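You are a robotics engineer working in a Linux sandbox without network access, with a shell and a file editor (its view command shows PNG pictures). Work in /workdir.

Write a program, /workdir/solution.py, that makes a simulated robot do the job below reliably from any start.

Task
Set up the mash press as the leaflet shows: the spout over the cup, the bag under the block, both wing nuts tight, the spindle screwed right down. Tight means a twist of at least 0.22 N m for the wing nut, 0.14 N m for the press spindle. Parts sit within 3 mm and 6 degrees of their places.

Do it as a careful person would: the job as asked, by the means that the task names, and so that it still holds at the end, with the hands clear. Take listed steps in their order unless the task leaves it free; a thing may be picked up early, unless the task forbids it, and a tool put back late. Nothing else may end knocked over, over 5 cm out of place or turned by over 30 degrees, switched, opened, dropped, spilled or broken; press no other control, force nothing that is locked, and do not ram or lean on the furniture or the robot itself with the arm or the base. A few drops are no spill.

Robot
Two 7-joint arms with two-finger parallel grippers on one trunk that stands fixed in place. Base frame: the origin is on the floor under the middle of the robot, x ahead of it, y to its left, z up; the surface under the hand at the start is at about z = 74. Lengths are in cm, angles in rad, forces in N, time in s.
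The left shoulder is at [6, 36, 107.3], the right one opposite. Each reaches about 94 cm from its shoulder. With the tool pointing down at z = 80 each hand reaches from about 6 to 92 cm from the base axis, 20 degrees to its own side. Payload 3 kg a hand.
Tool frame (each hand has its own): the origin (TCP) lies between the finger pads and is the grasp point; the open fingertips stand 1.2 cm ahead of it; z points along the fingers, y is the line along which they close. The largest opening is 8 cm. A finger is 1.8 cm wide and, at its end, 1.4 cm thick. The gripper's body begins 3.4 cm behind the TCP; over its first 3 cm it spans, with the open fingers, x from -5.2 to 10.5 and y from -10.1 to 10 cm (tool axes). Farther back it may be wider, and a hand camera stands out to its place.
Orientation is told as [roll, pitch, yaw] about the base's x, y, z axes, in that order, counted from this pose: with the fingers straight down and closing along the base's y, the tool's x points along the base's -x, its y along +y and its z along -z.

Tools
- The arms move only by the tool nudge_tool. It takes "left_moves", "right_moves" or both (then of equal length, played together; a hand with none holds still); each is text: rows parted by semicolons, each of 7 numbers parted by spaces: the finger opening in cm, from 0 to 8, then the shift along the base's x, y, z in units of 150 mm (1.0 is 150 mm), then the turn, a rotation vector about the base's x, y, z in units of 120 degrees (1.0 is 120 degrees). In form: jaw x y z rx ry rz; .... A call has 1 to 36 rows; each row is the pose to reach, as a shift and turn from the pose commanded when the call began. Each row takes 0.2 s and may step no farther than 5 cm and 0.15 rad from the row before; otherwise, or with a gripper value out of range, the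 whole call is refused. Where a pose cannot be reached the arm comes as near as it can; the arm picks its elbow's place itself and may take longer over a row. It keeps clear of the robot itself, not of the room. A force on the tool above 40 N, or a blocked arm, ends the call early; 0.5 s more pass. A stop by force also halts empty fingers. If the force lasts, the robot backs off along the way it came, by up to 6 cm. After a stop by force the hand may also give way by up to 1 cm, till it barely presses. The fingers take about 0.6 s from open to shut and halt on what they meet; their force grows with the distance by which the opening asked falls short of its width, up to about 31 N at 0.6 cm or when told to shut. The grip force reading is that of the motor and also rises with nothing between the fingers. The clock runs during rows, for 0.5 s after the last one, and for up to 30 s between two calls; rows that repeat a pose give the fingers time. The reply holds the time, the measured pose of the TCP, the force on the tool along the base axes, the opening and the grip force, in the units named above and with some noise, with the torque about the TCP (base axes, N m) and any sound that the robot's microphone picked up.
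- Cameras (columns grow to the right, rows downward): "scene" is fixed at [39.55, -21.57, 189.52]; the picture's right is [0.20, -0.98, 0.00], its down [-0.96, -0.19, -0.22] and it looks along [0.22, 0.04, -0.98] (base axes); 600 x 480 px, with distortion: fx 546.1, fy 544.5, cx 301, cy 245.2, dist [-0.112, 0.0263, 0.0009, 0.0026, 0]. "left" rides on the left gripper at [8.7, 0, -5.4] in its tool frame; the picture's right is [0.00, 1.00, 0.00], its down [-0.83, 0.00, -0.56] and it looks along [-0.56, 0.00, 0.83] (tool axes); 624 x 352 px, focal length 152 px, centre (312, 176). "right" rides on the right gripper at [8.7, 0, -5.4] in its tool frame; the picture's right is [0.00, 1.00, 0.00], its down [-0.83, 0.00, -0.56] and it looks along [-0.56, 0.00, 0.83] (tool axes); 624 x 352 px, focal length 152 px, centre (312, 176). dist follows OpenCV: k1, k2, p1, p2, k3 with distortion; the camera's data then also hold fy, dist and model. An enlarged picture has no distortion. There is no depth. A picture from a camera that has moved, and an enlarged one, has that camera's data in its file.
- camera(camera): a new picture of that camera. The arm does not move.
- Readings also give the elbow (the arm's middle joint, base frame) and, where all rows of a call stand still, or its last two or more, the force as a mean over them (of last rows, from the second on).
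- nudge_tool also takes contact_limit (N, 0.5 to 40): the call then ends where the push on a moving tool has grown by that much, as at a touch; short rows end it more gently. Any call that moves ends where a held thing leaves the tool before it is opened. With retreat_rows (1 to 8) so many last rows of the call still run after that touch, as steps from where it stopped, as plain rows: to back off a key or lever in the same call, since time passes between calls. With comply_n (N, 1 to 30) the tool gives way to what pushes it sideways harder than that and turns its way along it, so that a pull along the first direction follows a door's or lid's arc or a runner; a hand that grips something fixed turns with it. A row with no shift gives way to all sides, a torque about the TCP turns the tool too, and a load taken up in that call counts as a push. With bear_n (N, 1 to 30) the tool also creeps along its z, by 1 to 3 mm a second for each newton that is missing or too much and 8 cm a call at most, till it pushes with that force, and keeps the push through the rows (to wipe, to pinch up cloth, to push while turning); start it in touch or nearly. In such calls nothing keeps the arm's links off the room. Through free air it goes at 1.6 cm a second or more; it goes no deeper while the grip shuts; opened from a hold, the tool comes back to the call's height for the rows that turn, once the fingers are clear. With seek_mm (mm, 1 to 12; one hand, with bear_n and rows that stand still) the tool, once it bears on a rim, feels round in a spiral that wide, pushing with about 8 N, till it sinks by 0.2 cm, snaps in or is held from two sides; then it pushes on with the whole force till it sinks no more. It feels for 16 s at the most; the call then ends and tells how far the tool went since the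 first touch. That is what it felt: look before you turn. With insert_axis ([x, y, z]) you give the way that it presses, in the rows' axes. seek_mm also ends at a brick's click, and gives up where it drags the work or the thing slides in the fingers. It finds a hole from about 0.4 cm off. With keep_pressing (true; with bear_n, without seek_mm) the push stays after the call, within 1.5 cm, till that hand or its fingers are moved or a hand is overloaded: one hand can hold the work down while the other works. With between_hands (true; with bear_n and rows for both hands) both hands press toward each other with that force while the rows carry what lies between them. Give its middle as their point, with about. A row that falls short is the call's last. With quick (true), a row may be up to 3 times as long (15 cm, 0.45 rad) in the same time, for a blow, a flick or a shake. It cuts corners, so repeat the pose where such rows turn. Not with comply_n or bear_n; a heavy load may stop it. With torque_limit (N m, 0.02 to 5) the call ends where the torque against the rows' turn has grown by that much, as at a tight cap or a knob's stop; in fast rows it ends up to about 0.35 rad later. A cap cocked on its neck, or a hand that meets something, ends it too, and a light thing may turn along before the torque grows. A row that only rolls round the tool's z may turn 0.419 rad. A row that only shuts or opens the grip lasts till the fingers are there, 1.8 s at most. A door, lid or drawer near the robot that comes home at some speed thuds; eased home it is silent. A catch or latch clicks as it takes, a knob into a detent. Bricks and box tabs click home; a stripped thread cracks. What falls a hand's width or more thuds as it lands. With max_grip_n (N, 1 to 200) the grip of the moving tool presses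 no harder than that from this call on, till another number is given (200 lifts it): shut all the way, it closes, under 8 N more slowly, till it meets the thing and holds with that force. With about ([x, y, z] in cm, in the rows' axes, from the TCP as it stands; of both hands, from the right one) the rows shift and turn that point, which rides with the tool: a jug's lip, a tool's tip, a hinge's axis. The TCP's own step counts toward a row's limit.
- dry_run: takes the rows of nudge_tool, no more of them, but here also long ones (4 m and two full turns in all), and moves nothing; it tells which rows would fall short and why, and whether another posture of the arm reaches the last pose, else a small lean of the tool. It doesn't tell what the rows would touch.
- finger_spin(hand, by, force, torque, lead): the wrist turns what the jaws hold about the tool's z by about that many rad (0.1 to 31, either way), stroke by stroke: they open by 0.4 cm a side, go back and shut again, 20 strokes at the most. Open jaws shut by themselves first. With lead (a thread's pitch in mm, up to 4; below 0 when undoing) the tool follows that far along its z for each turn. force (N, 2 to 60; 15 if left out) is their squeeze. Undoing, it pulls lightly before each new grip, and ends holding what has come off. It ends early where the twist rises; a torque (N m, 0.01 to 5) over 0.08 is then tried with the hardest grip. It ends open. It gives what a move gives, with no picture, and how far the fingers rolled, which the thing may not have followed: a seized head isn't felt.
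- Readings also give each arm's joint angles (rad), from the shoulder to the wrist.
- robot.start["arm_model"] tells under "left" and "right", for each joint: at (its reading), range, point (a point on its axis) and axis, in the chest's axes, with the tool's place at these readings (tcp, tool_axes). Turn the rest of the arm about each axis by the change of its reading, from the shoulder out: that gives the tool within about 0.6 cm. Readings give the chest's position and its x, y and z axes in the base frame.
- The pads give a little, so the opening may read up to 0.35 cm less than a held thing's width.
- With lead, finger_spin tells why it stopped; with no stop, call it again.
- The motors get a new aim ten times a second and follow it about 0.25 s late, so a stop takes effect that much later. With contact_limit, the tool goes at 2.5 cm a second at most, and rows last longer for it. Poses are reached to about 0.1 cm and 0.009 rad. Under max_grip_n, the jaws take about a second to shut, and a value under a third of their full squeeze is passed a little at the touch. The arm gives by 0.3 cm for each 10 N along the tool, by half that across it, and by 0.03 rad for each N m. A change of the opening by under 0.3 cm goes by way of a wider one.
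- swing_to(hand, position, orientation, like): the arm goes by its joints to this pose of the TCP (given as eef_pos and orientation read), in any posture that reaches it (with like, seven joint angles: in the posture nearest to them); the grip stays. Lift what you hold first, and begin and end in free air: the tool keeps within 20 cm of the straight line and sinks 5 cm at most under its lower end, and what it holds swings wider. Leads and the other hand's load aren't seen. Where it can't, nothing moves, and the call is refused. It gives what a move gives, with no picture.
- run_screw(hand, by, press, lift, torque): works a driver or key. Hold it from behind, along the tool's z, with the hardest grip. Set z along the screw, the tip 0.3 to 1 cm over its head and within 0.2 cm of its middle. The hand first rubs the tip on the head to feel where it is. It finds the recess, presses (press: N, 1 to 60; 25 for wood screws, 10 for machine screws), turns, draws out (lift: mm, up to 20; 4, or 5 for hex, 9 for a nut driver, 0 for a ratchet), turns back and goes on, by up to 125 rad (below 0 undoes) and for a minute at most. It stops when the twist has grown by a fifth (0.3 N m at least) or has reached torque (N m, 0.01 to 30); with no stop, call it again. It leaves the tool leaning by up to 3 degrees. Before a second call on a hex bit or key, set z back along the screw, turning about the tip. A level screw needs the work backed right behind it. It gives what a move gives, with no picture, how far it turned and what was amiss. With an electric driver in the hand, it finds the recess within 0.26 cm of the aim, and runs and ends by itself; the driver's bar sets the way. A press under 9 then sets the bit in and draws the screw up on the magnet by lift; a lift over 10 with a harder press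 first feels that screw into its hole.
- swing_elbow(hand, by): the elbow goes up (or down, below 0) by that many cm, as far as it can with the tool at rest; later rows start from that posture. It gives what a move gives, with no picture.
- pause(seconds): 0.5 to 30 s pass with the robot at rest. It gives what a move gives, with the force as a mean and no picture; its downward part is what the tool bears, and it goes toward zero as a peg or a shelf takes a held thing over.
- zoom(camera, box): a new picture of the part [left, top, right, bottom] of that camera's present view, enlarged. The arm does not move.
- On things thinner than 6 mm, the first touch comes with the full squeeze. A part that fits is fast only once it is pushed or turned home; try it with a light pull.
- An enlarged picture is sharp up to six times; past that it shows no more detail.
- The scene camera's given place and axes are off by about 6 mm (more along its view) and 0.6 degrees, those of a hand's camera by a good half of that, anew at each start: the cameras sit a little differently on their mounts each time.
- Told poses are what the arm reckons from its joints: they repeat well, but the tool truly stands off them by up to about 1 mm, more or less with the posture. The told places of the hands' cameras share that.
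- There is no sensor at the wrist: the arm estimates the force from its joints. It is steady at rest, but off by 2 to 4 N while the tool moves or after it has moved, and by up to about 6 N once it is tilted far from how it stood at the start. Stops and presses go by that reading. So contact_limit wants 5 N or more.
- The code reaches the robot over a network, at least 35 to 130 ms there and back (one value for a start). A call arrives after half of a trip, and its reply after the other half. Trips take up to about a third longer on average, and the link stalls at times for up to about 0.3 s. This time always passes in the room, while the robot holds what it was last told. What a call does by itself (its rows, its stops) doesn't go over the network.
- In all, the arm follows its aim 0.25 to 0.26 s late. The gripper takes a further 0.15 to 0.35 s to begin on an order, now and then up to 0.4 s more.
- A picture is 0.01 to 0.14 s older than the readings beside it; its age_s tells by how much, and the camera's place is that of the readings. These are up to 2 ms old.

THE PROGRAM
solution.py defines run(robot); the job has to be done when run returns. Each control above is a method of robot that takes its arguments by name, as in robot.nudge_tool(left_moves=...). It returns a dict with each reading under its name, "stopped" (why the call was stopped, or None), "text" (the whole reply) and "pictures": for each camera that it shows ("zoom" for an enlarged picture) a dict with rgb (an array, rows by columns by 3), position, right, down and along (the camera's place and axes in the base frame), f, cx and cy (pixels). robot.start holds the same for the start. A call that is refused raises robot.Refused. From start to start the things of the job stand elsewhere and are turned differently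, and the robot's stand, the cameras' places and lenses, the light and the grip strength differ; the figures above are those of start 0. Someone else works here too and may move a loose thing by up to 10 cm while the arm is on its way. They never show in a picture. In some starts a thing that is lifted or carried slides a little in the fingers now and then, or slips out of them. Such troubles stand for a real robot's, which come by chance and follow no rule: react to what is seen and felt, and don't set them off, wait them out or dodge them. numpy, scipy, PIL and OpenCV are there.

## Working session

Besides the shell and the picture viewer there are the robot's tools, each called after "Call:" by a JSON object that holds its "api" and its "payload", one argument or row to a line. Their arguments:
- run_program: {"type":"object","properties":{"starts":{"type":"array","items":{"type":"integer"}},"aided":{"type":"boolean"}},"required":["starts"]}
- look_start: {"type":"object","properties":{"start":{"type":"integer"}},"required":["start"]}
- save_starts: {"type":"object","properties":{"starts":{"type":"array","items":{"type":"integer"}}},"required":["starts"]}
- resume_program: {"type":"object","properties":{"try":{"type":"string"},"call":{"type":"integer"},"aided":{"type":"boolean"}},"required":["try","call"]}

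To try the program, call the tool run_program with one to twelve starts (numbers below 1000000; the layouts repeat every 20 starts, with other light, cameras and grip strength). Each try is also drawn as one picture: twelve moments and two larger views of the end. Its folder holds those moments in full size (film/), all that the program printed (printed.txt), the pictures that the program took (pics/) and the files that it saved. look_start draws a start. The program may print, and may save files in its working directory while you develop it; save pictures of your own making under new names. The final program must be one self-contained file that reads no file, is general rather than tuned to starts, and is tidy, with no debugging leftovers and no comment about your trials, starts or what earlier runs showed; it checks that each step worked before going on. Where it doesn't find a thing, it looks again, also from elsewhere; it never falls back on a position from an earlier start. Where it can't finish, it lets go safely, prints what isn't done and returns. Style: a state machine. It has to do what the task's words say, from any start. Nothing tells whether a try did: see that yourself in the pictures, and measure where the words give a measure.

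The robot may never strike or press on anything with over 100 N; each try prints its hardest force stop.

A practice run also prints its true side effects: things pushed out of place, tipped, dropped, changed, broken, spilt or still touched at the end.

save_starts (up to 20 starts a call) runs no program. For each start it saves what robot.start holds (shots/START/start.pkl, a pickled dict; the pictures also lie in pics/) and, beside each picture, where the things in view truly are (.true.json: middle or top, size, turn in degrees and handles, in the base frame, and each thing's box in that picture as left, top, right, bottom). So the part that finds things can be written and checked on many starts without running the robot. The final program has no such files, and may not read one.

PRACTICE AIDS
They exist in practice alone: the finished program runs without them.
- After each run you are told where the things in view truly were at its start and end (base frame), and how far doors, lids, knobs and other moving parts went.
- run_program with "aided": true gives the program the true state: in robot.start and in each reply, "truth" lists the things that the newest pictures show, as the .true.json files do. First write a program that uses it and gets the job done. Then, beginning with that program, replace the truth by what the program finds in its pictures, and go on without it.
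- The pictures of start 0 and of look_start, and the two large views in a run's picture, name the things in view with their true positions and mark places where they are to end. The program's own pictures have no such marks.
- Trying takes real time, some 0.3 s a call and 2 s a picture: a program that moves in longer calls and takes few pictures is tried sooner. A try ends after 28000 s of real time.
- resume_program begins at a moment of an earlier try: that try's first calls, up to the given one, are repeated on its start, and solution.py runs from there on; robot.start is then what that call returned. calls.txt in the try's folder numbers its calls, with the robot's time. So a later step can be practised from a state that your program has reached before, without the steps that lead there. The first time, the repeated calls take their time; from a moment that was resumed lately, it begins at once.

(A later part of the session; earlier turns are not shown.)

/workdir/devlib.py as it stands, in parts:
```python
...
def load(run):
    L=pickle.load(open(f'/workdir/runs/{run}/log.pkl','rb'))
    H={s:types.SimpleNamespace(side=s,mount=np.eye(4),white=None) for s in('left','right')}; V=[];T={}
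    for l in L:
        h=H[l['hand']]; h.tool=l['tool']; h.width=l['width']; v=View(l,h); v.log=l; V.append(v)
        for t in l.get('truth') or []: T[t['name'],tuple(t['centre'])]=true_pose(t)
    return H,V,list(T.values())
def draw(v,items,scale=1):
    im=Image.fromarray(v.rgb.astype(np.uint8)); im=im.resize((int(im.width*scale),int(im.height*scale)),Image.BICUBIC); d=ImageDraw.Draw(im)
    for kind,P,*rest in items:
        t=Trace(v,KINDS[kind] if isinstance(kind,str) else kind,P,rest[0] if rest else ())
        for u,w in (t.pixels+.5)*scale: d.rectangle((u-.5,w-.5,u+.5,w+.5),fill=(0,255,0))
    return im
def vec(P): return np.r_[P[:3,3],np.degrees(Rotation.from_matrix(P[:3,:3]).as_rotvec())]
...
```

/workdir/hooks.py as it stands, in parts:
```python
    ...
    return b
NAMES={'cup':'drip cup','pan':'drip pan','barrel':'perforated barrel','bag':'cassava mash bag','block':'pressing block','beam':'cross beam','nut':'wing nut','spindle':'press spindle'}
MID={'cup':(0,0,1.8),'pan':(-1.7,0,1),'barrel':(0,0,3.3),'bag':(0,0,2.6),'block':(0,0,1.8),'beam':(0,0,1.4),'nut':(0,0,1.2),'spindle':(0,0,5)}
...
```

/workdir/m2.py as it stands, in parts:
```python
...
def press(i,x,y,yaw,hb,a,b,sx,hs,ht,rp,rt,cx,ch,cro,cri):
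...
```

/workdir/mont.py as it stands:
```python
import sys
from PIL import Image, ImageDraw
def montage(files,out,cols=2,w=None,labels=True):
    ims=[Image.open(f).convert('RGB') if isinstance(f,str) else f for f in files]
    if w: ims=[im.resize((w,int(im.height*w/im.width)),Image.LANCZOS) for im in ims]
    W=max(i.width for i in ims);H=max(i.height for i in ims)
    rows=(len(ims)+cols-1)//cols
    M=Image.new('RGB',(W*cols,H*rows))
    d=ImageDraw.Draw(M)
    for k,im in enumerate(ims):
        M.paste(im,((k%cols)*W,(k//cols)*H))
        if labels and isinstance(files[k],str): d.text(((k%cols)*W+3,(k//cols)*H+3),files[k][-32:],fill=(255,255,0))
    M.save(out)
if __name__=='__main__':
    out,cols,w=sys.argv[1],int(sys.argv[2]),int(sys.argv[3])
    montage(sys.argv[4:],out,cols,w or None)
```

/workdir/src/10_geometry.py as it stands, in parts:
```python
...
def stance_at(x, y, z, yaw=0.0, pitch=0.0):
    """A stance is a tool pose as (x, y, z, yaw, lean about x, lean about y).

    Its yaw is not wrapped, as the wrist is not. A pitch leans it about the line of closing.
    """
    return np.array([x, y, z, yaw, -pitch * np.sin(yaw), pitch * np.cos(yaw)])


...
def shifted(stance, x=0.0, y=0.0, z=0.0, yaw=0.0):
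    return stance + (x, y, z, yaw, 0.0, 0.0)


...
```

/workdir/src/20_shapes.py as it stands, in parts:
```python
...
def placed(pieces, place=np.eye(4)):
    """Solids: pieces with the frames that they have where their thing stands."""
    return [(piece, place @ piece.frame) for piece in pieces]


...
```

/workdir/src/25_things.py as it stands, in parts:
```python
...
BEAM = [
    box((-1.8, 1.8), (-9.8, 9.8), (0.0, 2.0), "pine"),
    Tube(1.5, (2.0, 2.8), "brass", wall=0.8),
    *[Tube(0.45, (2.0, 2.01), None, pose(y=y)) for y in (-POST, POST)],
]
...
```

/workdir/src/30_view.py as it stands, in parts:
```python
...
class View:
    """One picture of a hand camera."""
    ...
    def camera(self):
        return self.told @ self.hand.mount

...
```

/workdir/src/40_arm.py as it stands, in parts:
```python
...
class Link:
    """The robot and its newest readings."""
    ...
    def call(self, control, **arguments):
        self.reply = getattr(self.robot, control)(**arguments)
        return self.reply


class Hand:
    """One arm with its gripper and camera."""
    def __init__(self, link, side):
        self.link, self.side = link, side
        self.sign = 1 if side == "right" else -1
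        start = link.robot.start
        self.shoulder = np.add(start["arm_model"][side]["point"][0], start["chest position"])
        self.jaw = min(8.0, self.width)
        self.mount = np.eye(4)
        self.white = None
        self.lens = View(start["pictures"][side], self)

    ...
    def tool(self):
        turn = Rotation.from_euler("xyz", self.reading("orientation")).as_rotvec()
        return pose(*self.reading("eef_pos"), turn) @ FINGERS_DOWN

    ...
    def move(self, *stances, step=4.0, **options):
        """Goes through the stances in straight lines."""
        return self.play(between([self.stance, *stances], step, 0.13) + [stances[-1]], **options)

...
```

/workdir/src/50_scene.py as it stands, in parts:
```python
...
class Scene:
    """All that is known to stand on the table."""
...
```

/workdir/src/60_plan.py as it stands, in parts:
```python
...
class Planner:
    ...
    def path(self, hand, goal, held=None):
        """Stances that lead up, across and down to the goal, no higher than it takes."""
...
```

```bash
cd /workdir; cat src/70_job.py
```

```text
# ------------------------------------------------------------------------------------- the job

State = Enum("State", "SURVEY CHOOSE SEARCH PLAN APPROACH GRIP CARRY SET_DOWN SEAT INSPECT SCREW FINISH END")

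# Stances from which the hands overlook the table: x, y, yaw, pitch.
TOURS = {
    "left": [(50, 14, 0.0, 0.25), (72, 8, -0.3, 0.0), (64, 14, -1.57, 0.1), (66, 10, -3.0, 0.2)],
    "right": [(50, -32, 0.0, 0.25), (66, -66, -0.2, 0.0), (76, -46, 0.0, 0.0), (74, -18, 0.3, 0.1),
              (64, -28, 1.57, 0.0), (72, -38, 3.0, 0.15), (62, -22, -1.3, 0.0)],
}
MAX_SETBACKS = 6
TOUCH = 7.0
IN_FINGERS = (0.3, 0.1, 0.3, 0.05, 0.15, 0.05)
ANY_WAY = (0.5, 0.5, 0.5, 0.05, 0.05, 0.3)


class Job:
    """The state machine: each state is a method that returns the next state."""

    def __init__(self, robot):
        self.link = Link(robot)
        self.hands = self.right, self.left = Hand(self.link, "right"), Hand(self.link, "left")
        self.scene = Scene()
        self.part = self.step = None
        self.tours = 0

    def run(self, state=State.SURVEY):
        while state is not State.END:
            state = getattr(self, state.name.lower())()

    def setback(self, why, state):
        """Goes on in that state, unless this part has had its share of trouble."""
        print(f"{self.part.name}: {why}")
        self.part.setbacks += 1
        return state if self.part.setbacks <= MAX_SETBACKS else State.FINISH

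    def park(self, hand):
        home = stance_at(34, -50 * hand.sign, TABLE + 38)
        if not hand.is_at(home, 2.0):
            here = hand.stance
            path = self.scene.known() and Planner(self.scene).path(hand, home)
            hand.move(*path or [shifted(here, z=max(home[2] - here[2], 0)), home])

    def travel(self, hand, goal, held=None):
        """Takes the hand to the goal over all that is on the table; tells whether it got there."""
        self.park(self.left if hand is self.right else self.right)
        path = Planner(self.scene, None if held is None else self.part).path(hand, goal, held)
        return bool(path) and not hand.move(*path) and hand.is_at(goal)

    def look_round(self, hand, place, height, points=None):
        """Pictures from two sides, taken with the hand that high over the place."""
        reach = place[:2, 3] - hand.shoulder[:2]
        x, y = hand.shoulder[:2] + unit(reach) * min(np.linalg.norm(reach), 74)
        yaws = sorted(hand.bearing(place) + hand.sign * np.array([-0.5, 1.1]),
                      key=lambda yaw: abs(yaw - hand.stance[3]))
        return [hand.look(points) for yaw in yaws
                if self.travel(hand, stance_at(x, y, TABLE + height, yaw))]

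    def tour(self, hand):
        """Pictures of the hand's side of the table; each tour takes them from other places."""
        x0, y0, z0, yaw0 = ((0, 0, 32, 0.0), (-4, 5, 33, 0.3), (-3, -5, 35, -0.3))[self.tours % 3]
        views = []
        for x, y, yaw, pitch in TOURS[hand.side]:
            hand.move(stance_at(x + x0, y + y0, TABLE + z0, yaw + yaw0, pitch), step=4.8)
            views.append(hand.look())
        if hand.white is None:
            hand.white = table_grey(views)
        return views

    def survey(self):
        """Finds all that is not yet seated; the first time, the press also aligns the cameras."""
        views = {}
        for hand, other in ((self.left, self.right), (self.right, self.left)):
            self.park(other)
            if self.scene.known():
                self.park(hand)
            views[hand] = self.tour(hand)
        self.tours += 1
        press = self.scene.press
        if press.place is None:
            if not self.scene.find(press, views[self.right]):
                return State.SURVEY if self.tours < 3 else State.FINISH
            for slack, (hand, play) in product((0.8, 0.5), ((self.right, ON_TABLE), (self.left, FIXED))):
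                press.place = refine(views[hand], press.kind, press.place, (), slack, play, mount_of=hand)
        for part in self.scene.parts:
            if not part.done:
                part.place = None
        self.scene.find_all(views[self.right] + views[self.left])
        return State.CHOOSE

    def choose(self):
        self.part = next((part for part in self.scene.parts if not part.done), None)
        if self.part is None:
            return State.FINISH
        return self.setback("not found", State.SURVEY) if self.part.place is None else State.PLAN

    def search(self):
        """Looks for the part round the place where it was last known to be."""
        hand = self.left if self.part.place[1, 3] > 15 else self.right
        views = self.look_round(hand, self.part.place, 27)
        return State.PLAN if views and self.scene.find(self.part, views) else State.SURVEY

    def plan(self):
        self.step = Planner(self.scene, self.part).plan(self.hands)
        return State.APPROACH if self.step else self.setback("no way to grip it", State.SURVEY)

    def approach(self):
        """Takes the open hand over the part, and looks whether and where exactly it lies."""
        part, step, hand = self.part, self.step, self.step.hand
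        hand.jaw = step.hold.opening
        if not self.travel(hand, shifted(step.grasp, z=HOVER)):
            part.failures.append(tool_pose(step.grasp))
            return self.setback("could not get over it", State.SEARCH)
        views, others = [hand.look(carry(part.place, part.kind.halo_and_skin))], self.scene.solids(part)
        place = refine(views, part.kind, part.place, others, 0.8, part.kind.play)
        if belief(views, part.kind, place, others) < SURE:
            return self.setback("it is not where it was", State.SEARCH)
        step.grasp = stance_of(place @ inverse(part.place) @ tool_pose(step.grasp), step.grasp[3])
        part.place = place
        if np.isinf(Planner(self.scene, part).grasp_cost(step, place)):
            return self.setback("no room for the fingers", State.PLAN)
        return State.GRIP

    def grip(self):
        part, step, hand = self.part, self.step, self.step.hand
        blocked = (hand.move(shifted(step.grasp, z=HOVER - 0.5), shifted(step.grasp, z=2.5), contact_limit=TOUCH)
                   or hand.move(step.grasp, step=0.3, contact_limit=TOUCH))
        if not blocked and hand.is_at(step.grasp):
            hand.set_jaw(0.0, max_grip_n=step.hold.force)
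            if hand.holds(step.hold):
                place = hand.tool @ step.held
                self.views = [hand.look(carry(place, part.kind.halo_and_skin))]
                part.place = refine(self.views, part.kind, place, self.scene.solids(part), 0.3, part.kind.play)
                step.held = inverse(hand.tool) @ part.place
                return State.CARRY
            hand.set_jaw(step.hold.opening)
        part.failures.append(tool_pose(step.grasp))
        hand.move(shifted(hand.stance, z=HOVER))
        return self.setback("could not grip it", State.SEARCH)

    def carry(self):
        part, step, hand = self.part, self.step, self.step.hand
        height = part.mouth - part.drop + 2.5 if step.seats else 2.0
        arrived = self.travel(hand, shifted(step.release, z=height), step.held)
        if not hand.holds(step.hold):
            return self.lost()
        if not arrived:
            return self.put_back("could not carry it over")
        return State.SEAT if step.seats else State.SET_DOWN

    def lost(self):
        hand = self.step.hand
        self.part.place = hand.tool @ self.step.held
        hand.set_jaw(self.step.hold.opening)
        return self.setback("it slipped from the fingers", State.SEARCH)

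    def put_back(self, why):
        """Sends the held part back to where it was taken; failing that, it goes down right here."""
        step = self.step
        print(f"{self.part.name}: {why}")
        self.part.setbacks += 1
        self.part.failures.append(tool_pose(step.grasp))
        if step.release is step.grasp:
            step.release = np.r_[step.hand.stance[:2], step.grasp[2], step.hand.stance[3:]]
            return State.SET_DOWN
        step.release, step.seats = step.grasp, False
        return State.CARRY

    def let_go(self):
        hand, opening = self.step.hand, self.step.hold.opening
        hand.set_jaw(opening)
        self.part.place = hand.tool @ self.step.held
        hand.move(shifted(hand.stance, z=1.5), step=0.75)

    def set_down(self):
        hand = self.step.hand
        hand.move(shifted(self.step.release, z=-0.2), step=0.3, contact_limit=TOUCH)
        self.let_go()
        return State.SEARCH if self.part.setbacks <= MAX_SETBACKS else State.FINISH

    def seat(self):
        """Sights the held part and its guide in one picture, and lowers it home by touch."""
        part, step, hand, guide = self.part, self.step, self.step.hand, self.part.guide
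        place = hand.tool @ step.held
        near = carry(guide.place, guide.kind.skin)
        near = near[np.linalg.norm((near - place[:3, 3])[:, :2], axis=1) < 12]
        views = [hand.look(np.vstack([carry(place, part.kind.skin), near]))]
        seen = refine(views, part.kind, place, self.scene.solids(part), 0.5, IN_FINGERS, hand.tool)
        self.note(seen=seen, place=place, views=views)
        if part.name == "spindle":
            step.held = inverse(hand.tool) @ seen
        part.place = hand.tool @ step.held
        guide.place = refine(views, guide.kind, guide.place, self.scene.solids(guide), 0.2, guide.kind.play)
        seat = self.scene.seat_of(part)
        turn = wrap(yaw_of(inverse(seat) @ part.place), 2 * PI)
        turn -= wrap(turn, part.kind.period) if part.keyed else 0.0
        goal = stance_of(seat @ yawed(turn) @ inverse(step.held), hand.stance[3])
        for miss in [(0, 0)] + [(r * np.cos(a), r * np.sin(a)) for r in (0.13, 0.28) for a in np.arange(6) * PI / 3]:
            aim = shifted(goal, *miss)
            hand.move(shifted(aim, z=part.mouth + 1.6))
            hand.move(shifted(aim, z=part.mouth + 0.7), step=0.25, contact_limit=TOUCH)
            hand.move(shifted(aim, z=part.drop - part.press_on), step=0.25, contact_limit=TOUCH)
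            if not hand.holds(step.hold):
                return self.lost()
            if hand.stance[2] - goal[2] < part.drop + min(0.6 * (part.mouth - part.drop), 0.6):
                self.let_go()
                return State.INSPECT
        return self.put_back("it does not go in")

    def note(self, **things):
        pass

    def inspect(self):
        """Looks whether the part sits in its seat, and for a screw, whether it is right down."""
        part, seat = self.part, self.scene.seat_of(self.part)
        place = seat @ pose(z=part.drop * (bool(part.thread) and not part.tight))
        place = place @ yawed(yaw_of(inverse(place) @ part.place))
        part.place, others = place, self.scene.solids(part)
        points = carry(place, part.kind.halo_and_skin)
        views = self.look_round(self.right, place, max(points[:, 2].max() - TABLE, STUD_TIP) + 4, points)
        part.place = refine(views, part.kind, place, others, 0.4, ANY_WAY)
        self.note(seen=part.place, place=place, views=views)
        if belief(views, part.kind, part.place, others) < 0.3:
            return self.setback("it is not in its seat", State.SURVEY)
        if part.thread and not part.tight:
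            return State.SCREW
        part.done = True
        return State.CHOOSE

    def screw(self):
        """Turns the part by half turns, gripping anew for each, till it is tight."""
        part, hand, thread = self.part, self.right, self.part.thread
        grip = part.place @ thread.hold.frame
        last = hand.bearing(grip) - 0.7
        floor = (self.scene.seat_of(part) @ thread.hold.frame)[2, 3]
        start = stance_at(*grip[:2, 3], floor + part.drop, last + (yaw_of(grip) + PI / 2 - last) % PI)
        hand.jaw = thread.hold.opening
        if (not self.travel(hand, shifted(start, z=4)) or hand.move(shifted(start, z=1), contact_limit=TOUCH)
                or hand.move(start, step=0.25, contact_limit=TOUCH)):
            return self.setback("could not get the fingers round it", State.INSPECT)
        for _ in range(24):
            if hand.stance[3] < last + 0.3:
                hand.set_jaw(thread.hold.opening)
                hand.roll(PI)
            hand.set_jaw(0.0, max_grip_n=thread.hold.force)
            if not hand.holds(thread.hold):
                break
            turn = last - hand.stance[3]
            lead = max(thread.pitch * turn / (2 * PI), min(floor - hand.stance[2], 0.0))
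            if hand.roll(turn, lead, torque_limit=0.3) and self.tighten(thread):
                part.tight = True
                break
        hand.set_jaw(thread.hold.opening)
        part.place = pose(*part.place[:3, 3]) @ yawed(hand.stance[3] - PI / 2) @ inverse(yawed(yaw_of(thread.hold.frame)))
        hand.move(shifted(hand.stance, z=4))
        return State.INSPECT if part.tight else self.setback("it did not get tight", State.INSPECT)

    def tighten(self, thread):
        """Turns on in small steps till the twist is there; tells whether it came."""
        for _ in range(15):
            if self.right.twist() > thread.torque:
                return True
            self.right.roll(-0.06)
        return False

    def finish(self):
        for hand in self.hands:
            self.park(hand)
        left = [part.name for part in self.scene.parts if not part.done]
        print("Not done: " + ", ".join(left) if left else "The press is set up.")
        return State.END


def run(robot):
    Job(robot).run()
```

```bash
cd /workdir; sed -n 95,153p src/25_things.py; sed -n 212,260p runs/022_start0/printed.txt | cut -c1-220
```

```text
    """A kind of thing: its shape, what it is found by and how it is held."""
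    pieces: list
    mark: object                # a piece whose colour stands out
    period: float = 0.0         # the turn about its z within which it is looked for; 0 if round
    holds: list = ()
    rests: tuple = (np.eye(4),)  # the ways in which it can lie on the table

    def __post_init__(self):
        self.size = max(2 * piece.half.max() for piece in self.pieces)
        self.skin, self.colours = skin(self.pieces, min(self.size / 9, 1.2))
        self.cloud = np.concatenate([skin(self.pieces, 0.6)[0],
                                     outline(placed(self.pieces), np.full(3, 99.0), 0.4)[0]])
        self.marked = [self.mark, *(piece for piece in self.pieces if piece.colour == self.mark.colour)]
        step = max(self.size / 14, 0.25)
        runs = map(spaced, self.skin.min(axis=0) - 1, self.skin.max(axis=0) + 1, [step] * 3)
        around = np.array(list(product(*runs)))
        gaps = distance(placed(self.marked), around)
        self.halo = around[(gaps > 0.35) & (gaps < 0.35 + step)]
        self.halo_and_skin = np.vstack([self.halo, self.skin])
        self.play = ON_TABLE if self.period else SLIDING


def lying(pieces, tilt, spin=0.0):
    """The pose of a thing that rests on the table, tipped over about x by tilt."""
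    tipped = pose(turn=(tilt, 0, 0)) @ yawed(spin)
    return pose(z=-carry(tipped, skin(pieces, 0.1)[0])[:, 2].min()) @ tipped


KINDS = {
    "press": Kind(PRESS, box((-6.4, 6.4), (-10.0, 10.0), (BED - 0.6, BED), "walnut"), 2 * PI),
    "leaflet": Kind(LEAFLET, box((0.0, 0.9), (-21.0, 21.0), (0.0, 0.6), "paper"), 0.4),
    "new stone": Kind(STONES[0], STONES[0][0]),
    "old stone": Kind(STONES[1], STONES[1][0]),
    "holder": Kind(HOLDER, HOLDER[0], PI / 2),
    "cup": Kind(CUP, Tube(2.2, (2.0, 3.6), "blue"), 0, all_round(2.7, 4.64, 6.4, 12)),
    "pan": Kind(PAN, PAN[1], 2 * PI, all_round(1.75, 6.1, 6.7)),
    "barrel": Kind(BARREL, Tube(3.0, (6.0, 6.6), "dark"), 0, all_round(5.6, 7.0, 8.0)),
    "bag": Kind(BAG, Tube(2.7, (4.0, 5.2), "cream"), 0, all_round(4.4, 5.6, 7.6, 6)),
    "block": Kind(BLOCK, Tube(3.1, (1.6, 2.2), "pine"), 0,
                  all_round(3.65, 2.73, 4.5, floor=2.2) + all_round(1.9, 6.15, 7.6, seats=False)),
    "beam": Kind(BEAM, BEAM[0], PI, [
        Hold(pose(z=1.6), 3.57, 5.4),
        *[Hold(pose(y=y, z=1.6), 3.57, 5.4, seats=False) for y in (-3.5, 3.5)]]),
    "nut": Kind(NUT, Tube(0.95, (0.6, 1.4), "brass"), PI, [
        Hold(yawed(PI / 2, z=1.5), 1.8, 3.8),
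        *[Hold(yawed(PI / 2 + yaw, z=1.5), 1.8, 4.4, seats=False) for yaw in (-0.4, 0.4)],
        Hold(pose(z=2.0), 4.15, 5.8, seats=False, skews=(0.0, -0.15, 0.15))]),
    "spindle": Kind(SPINDLE, SPINDLE[2], 2 * PI, [
        Hold(pose(z=9.2), 4.55, 6.8),
        *[Hold(yawed(spin, z=9.2), 4.55, 6.4, seats=False, skews=(0.0, -0.2, 0.2), risk=0.3)
          for spin in (-0.3, 0.3)],
        *[Hold(yawed(spin, z=z), 1.25, 3.2, seats=False, skews=(0.0, -0.3, 0.3, -0.55, 0.55))
          for z, spin in product((2.2, 4.2, 6.2), (0.0, -0.3, 0.3))],
        *[Hold(pose(z=9.2, turn=(0, PI / 2, 0)), 1.56, 3.8, seats=False, skews=(0.0, -0.3, 0.3),
               back=back, risk=0.4) for back in (2.0, 2.4)]],
        (pose(z=0.63, turn=(np.radians(80), 0, 0)),)),
}


   #140 t=295 r n2 p=[72.3, -14.25, 96.81] o=[0.002, -0.005, 1.555] F=[-0.5, 0.4, -0.5] Tz=0.05 w=3.57 el=130 q5=-0.2 
   #141 t=297 r n5 p=[72.34, -14.21, 95.94] o=[-0.002, 0.004, 1.555] F=[-0.7, -0.6, -0.9] Tz=0.0 w=3.57 el=129 q5=-0.2 
   #142 t=300 r n20 p=[72.2, -14.22, 93.46] o=[0.0, 0.0, 1.557] F=[-0.4, 1.1, -1.9] Tz=0.06 w=3.57 el=129 q5=-0.2 stopped in row 12 (right hand): the force on the tool changed by as much as was asked; the commanded pose 
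   #143 t=301 r n2 p=[72.51, -14.3, 96.8] o=[0.001, 0.0, 1.567] F=[-1.3, -0.6, -1.8] Tz=-0.07 w=3.57 el=129 q5=-0.2 
   #144 t=303 r n5 p=[72.39, -14.31, 95.87] o=[0.002, 0.0, 1.558] F=[0.8, 0.0, -2.7] Tz=0.07 w=3.57 el=129 q5=-0.2 
   #145 t=305 r n20 p=[72.4, -14.25, 94.39] o=[0.0, -0.003, 1.553] F=[-1.0, 0.4, -0.9] Tz=0.11 w=3.57 el=129 q5=-0.2 stopped in row 10 (right hand): the force on the tool changed by as much as was asked; the commanded po
   #146 t=306 r n2 p=[72.33, -14.17, 96.76] o=[-0.002, 0.005, 1.562] F=[0.4, 0.4, -1.5] Tz=0.05 w=3.57 el=130 q5=-0.2 
   #147 t=308 r n5 p=[72.36, -14.25, 95.98] o=[0.0, -0.002, 1.562] F=[-0.2, 0.3, -1.4] Tz=0.22 w=3.57 el=129 q5=-0.2 
   #148 t=310 r n20 p=[72.37, -14.27, 94.35] o=[0.002, -0.005, 1.561] F=[0.7, -0.3, 0.3] Tz=0.06 w=3.57 el=129 q5=-0.2 stopped in row 9 (right hand): the force on the tool changed by as much as was asked; the commanded p
   #149 t=312 r n2 p=[72.18, -14.07, 96.84] o=[-0.002, 0.001, 1.557] F=[1.1, 1.0, -3.2] Tz=-0.07 w=3.57 el=130 q5=-0.2 
   #150 t=313 r n5 p=[72.24, -14.2, 95.93] o=[-0.002, 0.003, 1.557] F=[-0.4, -0.2, -1.4] Tz=0.05 w=3.57 el=129 q5=-0.2 
   #151 t=316 r n20 p=[72.24, -14.25, 94.13] o=[-0.002, 0.0, 1.56] F=[-0.9, -0.7, -0.7] Tz=0.26 w=3.57 el=129 q5=-0.2 stopped in row 10 (right hand): the force on the tool changed by as much as was asked; the commanded p
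   #152 t=317 r n2 p=[72.19, -14.09, 96.83] o=[0.004, 0.002, 1.555] F=[-1.3, 0.3, -2.8] Tz=-0.05 w=2.93 el=129 q5=-0.2 
   #153 t=318 r n5 p=[72.13, -14.09, 95.94] o=[0.002, -0.004, 1.564] F=[0.3, 3.9, -1.3] Tz=0.0 w=2.93 el=129 q5=-0.2 
   #154 t=320 r n20 p=[72.13, -14.12, 94.77] o=[0.004, -0.004, 1.566] F=[1.7, 3.3, -4.3] Tz=-0.1 w=2.9 el=129 q5=-0.2 stopped in row 8 (right hand): the force on the tool changed by as much as was asked; the commanded po
   #155 t=322 r n1 p=[72.17, -14.35, 94.88] o=[0.004, -0.003, 1.557] F=[-0.1, 1.2, -1.9] Tz=-0.11 w=5.42 el=129 q5=-0.2 
beam: it slipped from the fingers
   guide [ 72.23 -14.28  74.     0.     0.    -0.29]
== SEARCH beam @155 t=322
   #156 t=324 r n6 p=[72.05, -14.15, 100.99] o=[-0.006, 0.002, 1.42] F=[0.0, -0.3, -2.2] Tz=0.0 w=5.42 el=131 q5=-0.1 
   #158 t=328 r n16 p=[72.03, -14.06, 100.97] o=[0.002, -0.003, -0.178] F=[-0.4, 0.9, 0.2] Tz=0.03 w=5.42 el=131 q5=-0.0 
== SURVEY beam @159 t=328
   #160 t=333 r n17 p=[33.98, -50.08, 112.01] o=[0.002, 0.001, 0.0] F=[0.4, 0.8, -0.9] Tz=-0.17 w=5.42 el=134 q5=-0.2 
   #161 t=336 l n8 p=[45.96, 19.07, 106.97] o=[0.003, 0.248, 0.302] F=[-1.1, -0.1, 1.3] Tz=0.09 w=7.57 el=139 q5=-0.1 
   #163 t=338 l n6 p=[68.06, 12.94, 107.08] o=[0.0, 0.003, -0.003] F=[-0.8, 2.4, -0.2] Tz=0.17 w=7.57 el=132 q5=0.4 
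   #165 t=342 l n12 p=[60.02, 19.0, 106.97] o=[0.0, 0.094, -1.264] F=[-0.7, 0.6, -1.4] Tz=0.11 w=7.57 el=138 q5=0.0 
   #167 t=345 l n14 p=[61.97, 14.94, 106.97] o=[-0.002, 0.202, -2.707] F=[1.7, 1.2, 0.4] Tz=0.16 w=7.57 el=138 q5=-0.1 
   #169 t=351 l n26 p=[34.01, 50.07, 112.01] o=[-0.001, 0.003, 0.004] F=[-0.7, 0.2, 0.6] Tz=0.13 w=7.57 el=124 q5=-0.7 
   #170 t=353 r n7 p=[46.0, -27.01, 107.0] o=[-0.002, 0.253, 0.3] F=[-1.0, 0.7, -0.5] Tz=-0.04 w=5.42 el=140 q5=-0.0 
   #172 t=356 r n9 p=[61.96, -61.03, 107.01] o=[0.004, 0.0, 0.107] F=[0.4, 1.0, -0.5] Tz=-0.09 w=5.42 el=137 q5=0.1 
   #174 t=358 r n6 p=[72.05, -40.96, 106.99] o=[0.0, -0.002, 0.295] F=[-0.5, 0.2, 0.2] Tz=-0.16 w=5.42 el=134 q5=0.1 
   #176 t=360 r n7 p=[69.98, -12.91, 106.94] o=[-0.003, 0.103, 0.598] F=[-0.7, 0.9, -1.3] Tz=-0.08 w=5.42 el=131 q5=-0.0 
   #178 t=363 r n12 p=[60.04, -23.12, 107.08] o=[0.0, 0.0, 1.873] F=[0.5, 0.8, -1.1] Tz=-0.04 w=5.42 el=139 q5=-0.0 
   #180 t=367 r n14 p=[67.99, -32.96, 106.94] o=[-0.001, 0.145, -2.988] F=[-0.4, 0.3, -0.6] Tz=-0.06 w=5.42 el=137 q5=0.0 
   #182 t=375 r n36 p=[57.98, -17.03, 107.04] o=[0.002, 0.004, -1.0] F=[1.8, -0.5, -0.8] Tz=-0.05 w=5.42 el=139 q5=0.0 
   found [('press', [72.2, -14.3, -0.3]), ('leaflet', [90.1, -14.2, -0.1]), ('leaflet', [90.2, -76.1, 0.1]), ('new stone', [64.6, -57.6, 7.0]), ('old stone', [79.1, -57.6, 6.2]), ('holder', [78.1, -43.7, -0.3]), ('cup', 
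== CHOOSE beam @183 t=375
beam: not found
== SURVEY beam @183 t=375
   #184 t=388 r n14 p=[34.04, -50.03, 111.95] o=[0.0, 0.002, 0.002] F=[-0.9, -0.3, -1.1] Tz=0.09 w=5.42 el=133 q5=-0.4 
   #185 t=390 l n10 p=[46.97, 9.01, 108.94] o=[-0.006, 0.25, -0.3] F=[-0.3, -0.6, -1.2] Tz=0.03 w=7.57 el=139 q5=0.0 
   #187 t=392 l n6 p=[68.99, 2.97, 109.01] o=[0.002, 0.0, -0.602] F=[1.6, 1.4, 0.4] Tz=0.23 w=7.57 el=129 q5=0.5 
   #189 t=396 l n12 p=[61.0, 9.02, 109.05] o=[0.007, 0.101, -1.866] F=[0.3, 0.3, 0.1] Tz=0.17 w=7.57 el=136 q5=0.1 
   #191 t=399 l n14 p=[63.06, 5.05, 109.03] o=[-0.002, 0.196, 2.979] F=[2.0, 1.2, -0.5] Tz=0.31 w=7.57 el=136 q5=0.1 
   #193 t=406 l n30 p=[33.98, 49.99, 111.94] o=[0.0, 0.0, 0.004] F=[-1.8, -0.6, -0.2] Tz=0.12 w=7.57 el=124 q5=-0.7 
   #194 t=408 r n6 p=[47.02, -36.98, 109.02] o=[-0.005, 0.25, -0.297] F=[-1.4, -0.3, 0.2] Tz=-0.03 w=5.42 el=140 q5=-0.0 
   #196 t=410 r n9 p=[62.98, -71.0, 109.0] o=[0.005, -0.005, -0.499] F=[0.2, 0.0, 0.1] Tz=-0.05 w=5.42 el=133 q5=0.2 
   #198 t=413 r n6 p=[73.03, -50.98, 108.98] o=[0.002, 0.004, -0.304] F=[0.6, 0.0, -0.7] Tz=0.12 w=5.42 el=132 q5=0.2 
   #200 t=415 r n7 p=[71.0, -23.0, 109.02] o=[-0.004, 0.1, -0.002] F=[0.3, -0.6, -1.7] Tz=-0.08 w=5.42 el=133 q5=0.2 
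```

```bash
cd /workdir; cat src/*.py > lib_now.py
cat > solution.py <<'E'
import sys; sys.path.insert(0,'/workdir')
from lib_now import *
import pickle
from PIL import Image
def run(robot):
    first=pickle.load(open('/workdir/runs/022_start0/first.pkl','rb'))
    class R:
        start=first
        def __getattr__(s,n): return getattr(robot,n)
    link=Link(R()); h=Hand(link,'right'); link.call('pause',seconds=0.5); h.jaw=0.0
    def rep(tag,pic=False):
        r=link.reply; st=(r['stopped'] or '')[:40]
        r=link.call('pause',seconds=0.6)
        T=[t for t in r.get('truth',[]) if t['name'] in('cross beam',) or 'press' in t['name'] and 'frame' in t['name']]
        print(tag,r['right_eef_pos'],r['right_orientation'],'F',r['right_ft_force'],'T',r['right_ft_torque'],r['right_gripper_width'],st,[(t['centre'],t['yaw'],t['tilt']) for t in T])
    print([t['name'] for t in robot.start.get('truth',[])])
    goal=stance_at(72.3,-14.25,91.6,1.556)
    h.move(shifted(goal,z=5.2)); h.move(shifted(goal,z=4.3),step=.25); rep('above')
    for z in np.arange(3.8,-0.3,-0.5):
        h.move(shifted(goal,z=z),step=.25,contact_limit=15); rep(f'{z:.1f}')
        if link.reply['right_ft_force'][2]>12: break
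    p=robot.camera(camera='right')['pictures']['right']; Image.fromarray(p['rgb']).save('end.png')
E
```

```text
(no output)
```

Call:
{"api": "resume_program", "payload": {
  "try": "022_start0",
  "call": 139,
  "aided": true
}}

```text
start 0: the program ran to its end; ended at 323 s after 23 calls; force stops 0; side effects: mp bar is still touched; picture: runs/023_start0/film.png
truly, at the start (base frame, cm): drip cup middle [55.3, -14.2, 75.8], turned -124.0 degrees; drip pan middle [48.5, 3.6, 75.0], turned -102.0 degrees; perforated barrel middle [73.6, 9.4, 77.3], turned -120.0 degrees; cassava mash bag middle [86.4, 17.8, 76.6], turned -116.0 degrees; pressing block middle [80.3, -33.4, 75.8], turned -52.0 degrees; cross beam middle [56.5, -31.0, 75.4], turned -66.0 degrees; wing nut middle [69.5, -30.9, 75.2], turned -88.0 degrees; wing nut middle [64.6, -44.7, 75.2], turned 72.0 degrees; press spindle middle [92.8, -42.0, 75.5], turned 46.0 degrees
truly, at the end (base frame, cm): drip cup middle [62.0, -13.9, 76.4], turned -117.0 degrees; drip pan middle [70.3, -13.9, 79.5], turned -90.0 degrees; perforated barrel middle [72.1, -13.9, 82.2], turned -98.0 degrees; cassava mash bag middle [72.1, -13.9, 82.0], turned -10.0 degrees; pressing block middle [72.1, -13.9, 86.4], turned -69.0 degrees; cross beam middle [72.1, -14.1, 93.8], turned -90.0 degrees; wing nut middle [69.5, -30.9, 75.2], turned -88.0 degrees; wing nut middle [64.6, -44.7, 75.2], turned 72.0 degrees; press spindle middle [92.8, -42.0, 75.5], turned 46.0 degrees; leaflet middle [99.4, -14.0, 87.3], turned -90.0 degrees; spindle holder middle [78.1, -43.5, 75.8], turned -90.0 degrees
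['drip cup', 'drip pan', 'perforated barrel', 'cassava mash bag', 'pressing block', 'cross beam', 'wing nut', 'wing nut', 'press spindle', 'leaflet', 'spindle holder']
above [72.27, -14.21, 95.88] [-0.001, 0.004, 1.555] F [0.9, 1.4, -0.7] T [0.07, 0.19, -0.04] 3.57  [([72.2, -14.0, 95.6], -90.0, 0)]
3.8 [72.29, -14.29, 95.37] [0.002, -0.005, 1.555] F [0.5, 0.6, -1.5] T [-0.09, 0.25, 0.05] 3.57  [([72.2, -14.1, 95.1], -90.0, 0)]
3.3 [72.29, -14.22, 95.04] [0.0, 0.002, 1.557] F [0.0, 0.0, -1.6] T [0.09, 0.28, 0.11] 3.57  [([72.2, -14.0, 94.8], -90.0, 1)]
2.8 [72.24, -14.28, 94.4] [0.002, 0.002, 1.553] F [-5.2, 0.0, 0.8] T [-0.06, 0.11, 0.1] 3.57  [([72.2, -14.1, 94.2], -90.0, 5)]
2.3 [72.24, -14.24, 94.25] [0.0, 0.002, 1.553] F [-7.5, -1.3, 7.4] T [-0.03, 0.15, 0.14] 3.57  [([72.2, -14.1, 94.0], -90.0, 6)]
1.8 [72.23, -14.23, 93.99] [0.002, 0.004, 1.555] F [-4.0, -0.3, 1.1] T [-0.02, 0.28, 0.2] 3.57 stopped in row 5 (right hand): the force [([72.1, -14.1, 93.9], -90.0, 7)]
1.3 [72.23, -14.23, 93.98] [0.002, 0.002, 1.553] F [-5.3, -0.6, 0.6] T [0.07, 0.14, 0.14] 3.57 stopped in row 5 (right hand): the force [([72.1, -14.1, 93.9], -90.0, 7)]
0.8 [72.23, -14.23, 93.97] [0.002, 0.002, 1.553] F [-5.7, -0.8, 0.5] T [0.05, 0.12, 0.01] 3.57 stopped in row 5 (right hand): the force [([72.1, -14.1, 93.9], -90.0, 7)]
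0.3 [72.22, -14.23, 93.95] [-0.003, 0.0, 1.555] F [-5.6, 2.2, -0.1] T [-0.15, 0.14, -0.24] 3.57 stopped in row 6 (right hand): the force [([72.1, -14.1, 93.9], -90.0, 7)]
-0.2 [72.2, -14.21, 93.88] [-0.004, 0.001, 1.558] F [-4.6, 1.0, -1.3] T [-0.12, 0.23, -0.11] 3.57 stopped in row 5 (right hand): the force [([72.1, -14.1, 93.8], -90.0, 6)]
```

```bash
cd /workdir; grep -E "guide|found|expected|seen|== SEAT|== INSP" runs/022_start0/printed.txt | cut -c1-200 | head -50; cat devlib.py
```

```text
   found [('press', [72.1, -14.1, -0.2]), ('leaflet', [90.1, -14.2, -0.1]), ('leaflet', [90.2, -76.1, 0.1]), ('new stone', [64.6, -57.6, 7.0]), ('old stone', [79.1, -57.6, 6.2]), ('holder', [78.1, -43
== SEAT cup @31 t=80
   expected [ 62.13 -13.99  79.47] tilt 0.1 | true [62.0, -13.9, 79.5] yaw -117.0 tilt 0 err [ 0.13 -0.09 -0.03] 
   seen     [ 61.98 -14.03  79.61] tilt 0.5 | true [62.0, -13.9, 79.5] yaw -117.0 tilt 0 err [-0.02 -0.13  0.11] diff [-0.14 -0.    0.14  0.04 -0.44  0.08]
   guide [ 72.14 -14.13  74.     0.     0.    -0.28]
== INSPECT cup @37 t=87
   expected [ 62.14 -14.08  76.4 ] tilt 0.0 | true [62.0, -13.9, 76.4] yaw -117.0 tilt 0 err [ 0.14 -0.18 -0.  ] 
   seen     [ 62.06 -14.11  76.45] tilt 1.4 | true [62.0, -13.9, 76.4] yaw -117.0 tilt 0 err [ 0.06 -0.21  0.05] diff [-0.13 -0.01  0.05 -0.04  1.36 14.32]
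== SEAT pan @54 t=122
   expected [ 70.45 -14.03  82.67] tilt 0.4 | true [70.4, -13.9, 82.7] yaw -91.0 tilt 1 err [ 0.05 -0.13 -0.03] 
   seen     [ 70.43 -14.06  82.82] tilt 0.6 | true [70.4, -13.9, 82.7] yaw -91.0 tilt 1 err [ 0.03 -0.16  0.12] diff [-0.01 -0.01  0.17  0.61 -0.46  0.61]
   guide [ 72.03 -14.15  74.     0.     0.    -0.19]
== INSPECT pan @60 t=129
   expected [ 70.33 -14.15  79.5 ] tilt 0.0 | true [70.3, -14.0, 79.5] yaw -90.0 tilt 0 err [ 0.03 -0.15  0.  ] 
   seen     [ 70.39 -14.16  79.7 ] tilt 1.6 | true [70.3, -14.0, 79.5] yaw -90.0 tilt 0 err [ 0.09 -0.16  0.2 ] diff [ 0.08  0.    0.23  1.04 -1.23 -0.15]
== SEAT barrel @71 t=152
   expected [ 72.02 -14.18  85.23] tilt 0.3 | true [72.0, -13.9, 85.2] yaw -98.0 tilt 0 err [ 0.02 -0.28  0.03] 
   seen     [ 72.07 -14.1   85.18] tilt 0.3 | true [72.0, -13.9, 85.2] yaw -98.0 tilt 0 err [ 0.07 -0.2  -0.02] diff [ 0.1   0.02 -0.05 -0.32 -0.19  0.02]
   guide [ 72.11 -14.17  74.     0.     0.    -0.22]
== INSPECT barrel @77 t=160
   expected [ 72.11 -14.17  82.2 ] tilt 0.0 | true [72.1, -13.9, 82.2] yaw -98.0 tilt 0 err [ 0.01 -0.27  0.  ] 
   seen     [ 72.21 -14.03  82.11] tilt 0.4 | true [72.1, -13.9, 82.2] yaw -98.0 tilt 0 err [ 0.11 -0.13 -0.09] diff [ 0.18  0.08 -0.09  0.26 -0.3  -7.44]
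== SEAT bag @104 t=231
   expected [ 72.25 -14.02  90.55] tilt 0.2 | true [72.1, -13.9, 90.5] yaw -10.0 tilt 0 err [ 0.15 -0.12  0.05] 
   seen     [ 72.11 -13.97  90.41] tilt 0.8 | true [72.1, -13.9, 90.5] yaw -10.0 tilt 0 err [ 0.01 -0.07 -0.09] diff [ 0.06 -0.18 -0.14 -0.81 -0.63  0.05]
   guide [ 72.18 -14.    78.81   0.34  -0.21  26.03]
== INSPECT bag @110 t=240
   expected [ 72.18 -14.    82.  ] tilt 0.0 | true [72.1, -13.9, 82.0] yaw -10.0 tilt 0 err [ 0.08 -0.1   0.  ] 
   seen     [ 72.31 -13.91  81.32] tilt 5.9 | true [72.1, -13.9, 82.0] yaw -10.0 tilt 0 err [ 0.21 -0.01 -0.68] diff [-0.41  0.07 -0.67  1.13  5.81 17.34]
== SEAT block @121 t=264
   expected [ 72.29 -13.92  89.81] tilt 0.4 | true [72.2, -13.8, 89.8] yaw -69.0 tilt 1 err [ 0.09 -0.12  0.01] 
   seen     [ 72.32 -13.84  89.71] tilt 1.6 | true [72.2, -13.8, 89.8] yaw -69.0 tilt 1 err [ 0.12 -0.04 -0.09] diff [ 0.    0.05 -0.1  -1.13  0.68  0.03]
   guide [ 72.18 -14.03  78.81   0.34  -0.21  26.03]
== INSPECT block @127 t=272
   expected [ 72.18 -14.03  86.4 ] tilt 0.0 | true [72.1, -13.9, 86.4] yaw -69.0 tilt 0 err [ 0.08 -0.13 -0.  ] 
   seen     [ 72.2  -14.01  86.36] tilt 0.2 | true [72.1, -13.9, 86.4] yaw -69.0 tilt 0 err [ 0.1  -0.11 -0.04] diff [ 0.01  0.02 -0.04  0.18  0.09  5.51]
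== SEAT beam @138 t=294
   expected [ 71.97 -14.21  97.47] tilt 0.3 | true [71.9, -14.0, 97.4] yaw -89.0 tilt 0 err [ 0.07 -0.21  0.07] 
   seen     [ 71.97 -14.21  97.47] tilt 0.8 | true [71.9, -14.0, 97.4] yaw -89.0 tilt 0 err [ 0.07 -0.21  0.07] diff [ 0.02  0.   -0.    0.14 -0.52 -0.1 ]
   guide [ 72.23 -14.28  74.     0.     0.    -0.29]
   found [('press', [72.2, -14.3, -0.3]), ('leaflet', [90.1, -14.2, -0.1]), ('leaflet', [90.2, -76.1, 0.1]), ('new stone', [64.6, -57.6, 7.0]), ('old stone', [79.1, -57.6, 6.2]), ('holder', [78.1, -43
beam: not found
   found [('press', [72.2, -14.3, -0.3]), ('leaflet', [90.1, -14.2, -0.1]), ('leaflet', [90.2, -76.1, 0.1]), ('new stone', [64.6, -57.6, 7.0]), ('old stone', [79.1, -57.6, 6.2]), ('holder', [78.1, -43
beam: not found
   found [('press', [72.2, -14.3, -0.3]), ('leaflet', [90.1, -14.2, -0.1]), ('leaflet', [90.2, -76.1, 0.1]), ('new stone', [64.6, -57.6, 7.0]), ('old stone', [79.1, -57.6, 6.2]), ('holder', [78.1, -43
beam: not found
   found [('press', [72.2, -14.3, -0.3]), ('leaflet', [90.1, -14.2, -0.1]), ('leaflet', [90.2, -76.1, 0.1]), ('new stone', [64.6, -57.6, 7.0]), ('old stone', [79.1, -57.6, 6.2]), ('holder', [78.1, -43
beam: not found
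   found [('press', [72.2, -14.3, -0.3]), ('leaflet', [90.1, -14.2, -0.1]), ('leaflet', [90.2, -76.1, 0.1]), ('new stone', [64.6, -57.6, 7.0]), ('old stone', [79.1, -57.6, 6.2]), ('holder', [78.1, -43
beam: not found
import pickle,glob,time,sys,os,types
from PIL import Image, ImageDraw
from mont import montage
for f in sorted(glob.glob('/workdir/src/*.py')): exec(compile(open(f).read(),f,'exec'))
np.set_printoptions(precision=2,suppress=True,linewidth=170)
STARTS=list(range(20))
def true_pose(t):
    n=t['name']; x,y,z=t['centre']; a=np.radians(t['yaw'])
    if n=='drip cup': return 'cup',yawed(0,x,y,z-1.8)
    if n=='perforated barrel': return 'barrel',yawed(0,x,y,z-3.3)
    if n=='cassava mash bag': return 'bag',yawed(a,x,y,z-2.6)
    if n=='pressing block': return 'block',yawed(0,x,y,z-1.8)
    if n=='cross beam': return 'beam',yawed(a-PI/2,x,y,z-1.4)
    if n=='wing nut': return 'nut',yawed(a,x,y,z-1.2)
    if n=='drip pan': return 'pan',yawed(a+PI/2,x,y,z-1.0)@pose(1.7)
    if n=='press spindle': return 'spindle',yawed(a,x,y,z)@pose(turn=(np.radians(t['tilt']),0,0))@pose(z=-5)
    return n,yawed(a,x,y,z)
def load(run):
    L=pickle.load(open(f'/workdir/runs/{run}/log.pkl','rb'))
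    H={s:types.SimpleNamespace(side=s,mount=np.eye(4),white=None) for s in('left','right')}; V=[];T={}
    for l in L:
        h=H[l['hand']]; h.tool=l['tool']; h.width=l['width']; v=View(l,h); v.log=l; V.append(v)
        for t in l.get('truth') or []: T[t['name'],tuple(t['centre'])]=true_pose(t)
    return H,V,list(T.values())
def draw(v,items,scale=1):
    im=Image.fromarray(v.rgb.astype(np.uint8)); im=im.resize((int(im.width*scale),int(im.height*scale)),Image.BICUBIC); d=ImageDraw.Draw(im)
    for kind,P,*rest in items:
        t=Trace(v,KINDS[kind] if isinstance(kind,str) else kind,P,rest[0] if rest else ())
        for u,w in (t.pixels+.5)*scale: d.rectangle((u-.5,w-.5,u+.5,w+.5),fill=(0,255,0))
    return im
def vec(P): return np.r_[P[:3,3],np.degrees(Rotation.from_matrix(P[:3,:3]).as_rotvec())]
def loadc(k):
    H,V,T=load(f'020_start{k}')
    for h in H.values(): h.white=table_grey([v for v in V if v.hand is h])
    P,H['left'].mount,H['right'].mount=pickle.load(open(f'/workdir/tmp/cal{k}.pkl','rb'))
    return H,V,T,P
def crop(v,items,c,r,size=460):
    m=v.project(np.array(c,float)); rp=r*v.scale(np.array(c,float)); s=size/(2*rp)
    return draw(v,items,s).crop(tuple(int(x*s) for x in (*(m-rp),*(m+rp))))
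def fake_link(k=0):
    st=pickle.load(open(f'/workdir/shots/{k}/start.pkl','rb'))
    return Link(types.SimpleNamespace(start=st))
```

```bash
cd /workdir; cat >> devlib.py <<'E'
def load_run(run):
    """views, snaps and hands of a dev run"""
    L=pickle.load(open(f'/workdir/runs/{run}/views.pkl','rb')); S=pickle.load(open(f'/workdir/runs/{run}/snaps.pkl','rb'))
    H={s:types.SimpleNamespace(side=s,mount=S[-1]['hands'][s][0],white=S[-1]['hands'][s][1]) for s in('left','right')}; V={}
    for l in L:
        h=H[l['side']]; h.tool=l['tool']; h.width=l['width']; t=l['told']
        v=View(dict(rgb=l['rgb'],f=l['focal'],cx=l['centre'][0]+.5,cy=l['centre'][1]+.5,position=t[:3,3],right=t[:3,0],down=t[:3,1],along=t[:3,2]),h); v.log=l; v.n=l['n']; V[l['n']]=v
    return V,S,H
def scene_at(S,n,which=0):
    s=[s for s in S if s['n']==n][which]; sc=Scene()
    for t,d in zip(sc.things,s['things']): vars(t).update(d)
    return sc,s
E
cat > t1.py <<'E'
from devlib import *
V,S,H=load_run('022_start0'); sc,s=scene_at(S,155)
print(vec(H['right'].mount))
v=V[139]; print(v.rgb.shape,v.focal)
beam=v.tool@s['step']['held']
im=draw(v,[('press',sc.press.place,placed(BEAM,beam)),('beam',beam)],2)
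im2=draw(V[129],[('press',sc.press.place)],2)
montage([im,im2],1).save('tmp/a.png') if 0 else None
o=Image.new('RGB',(max(im.width,im2.width),im.height+im2.height)); o.paste(im,(0,0)); o.paste(im2,(0,im.height)); o.save('tmp/a.png')
E
python t1.py
```

```text
[ 0.19  0.14 -0.35 -0.36 -0.23  0.21]
(352, 624, 3) 178.5
```

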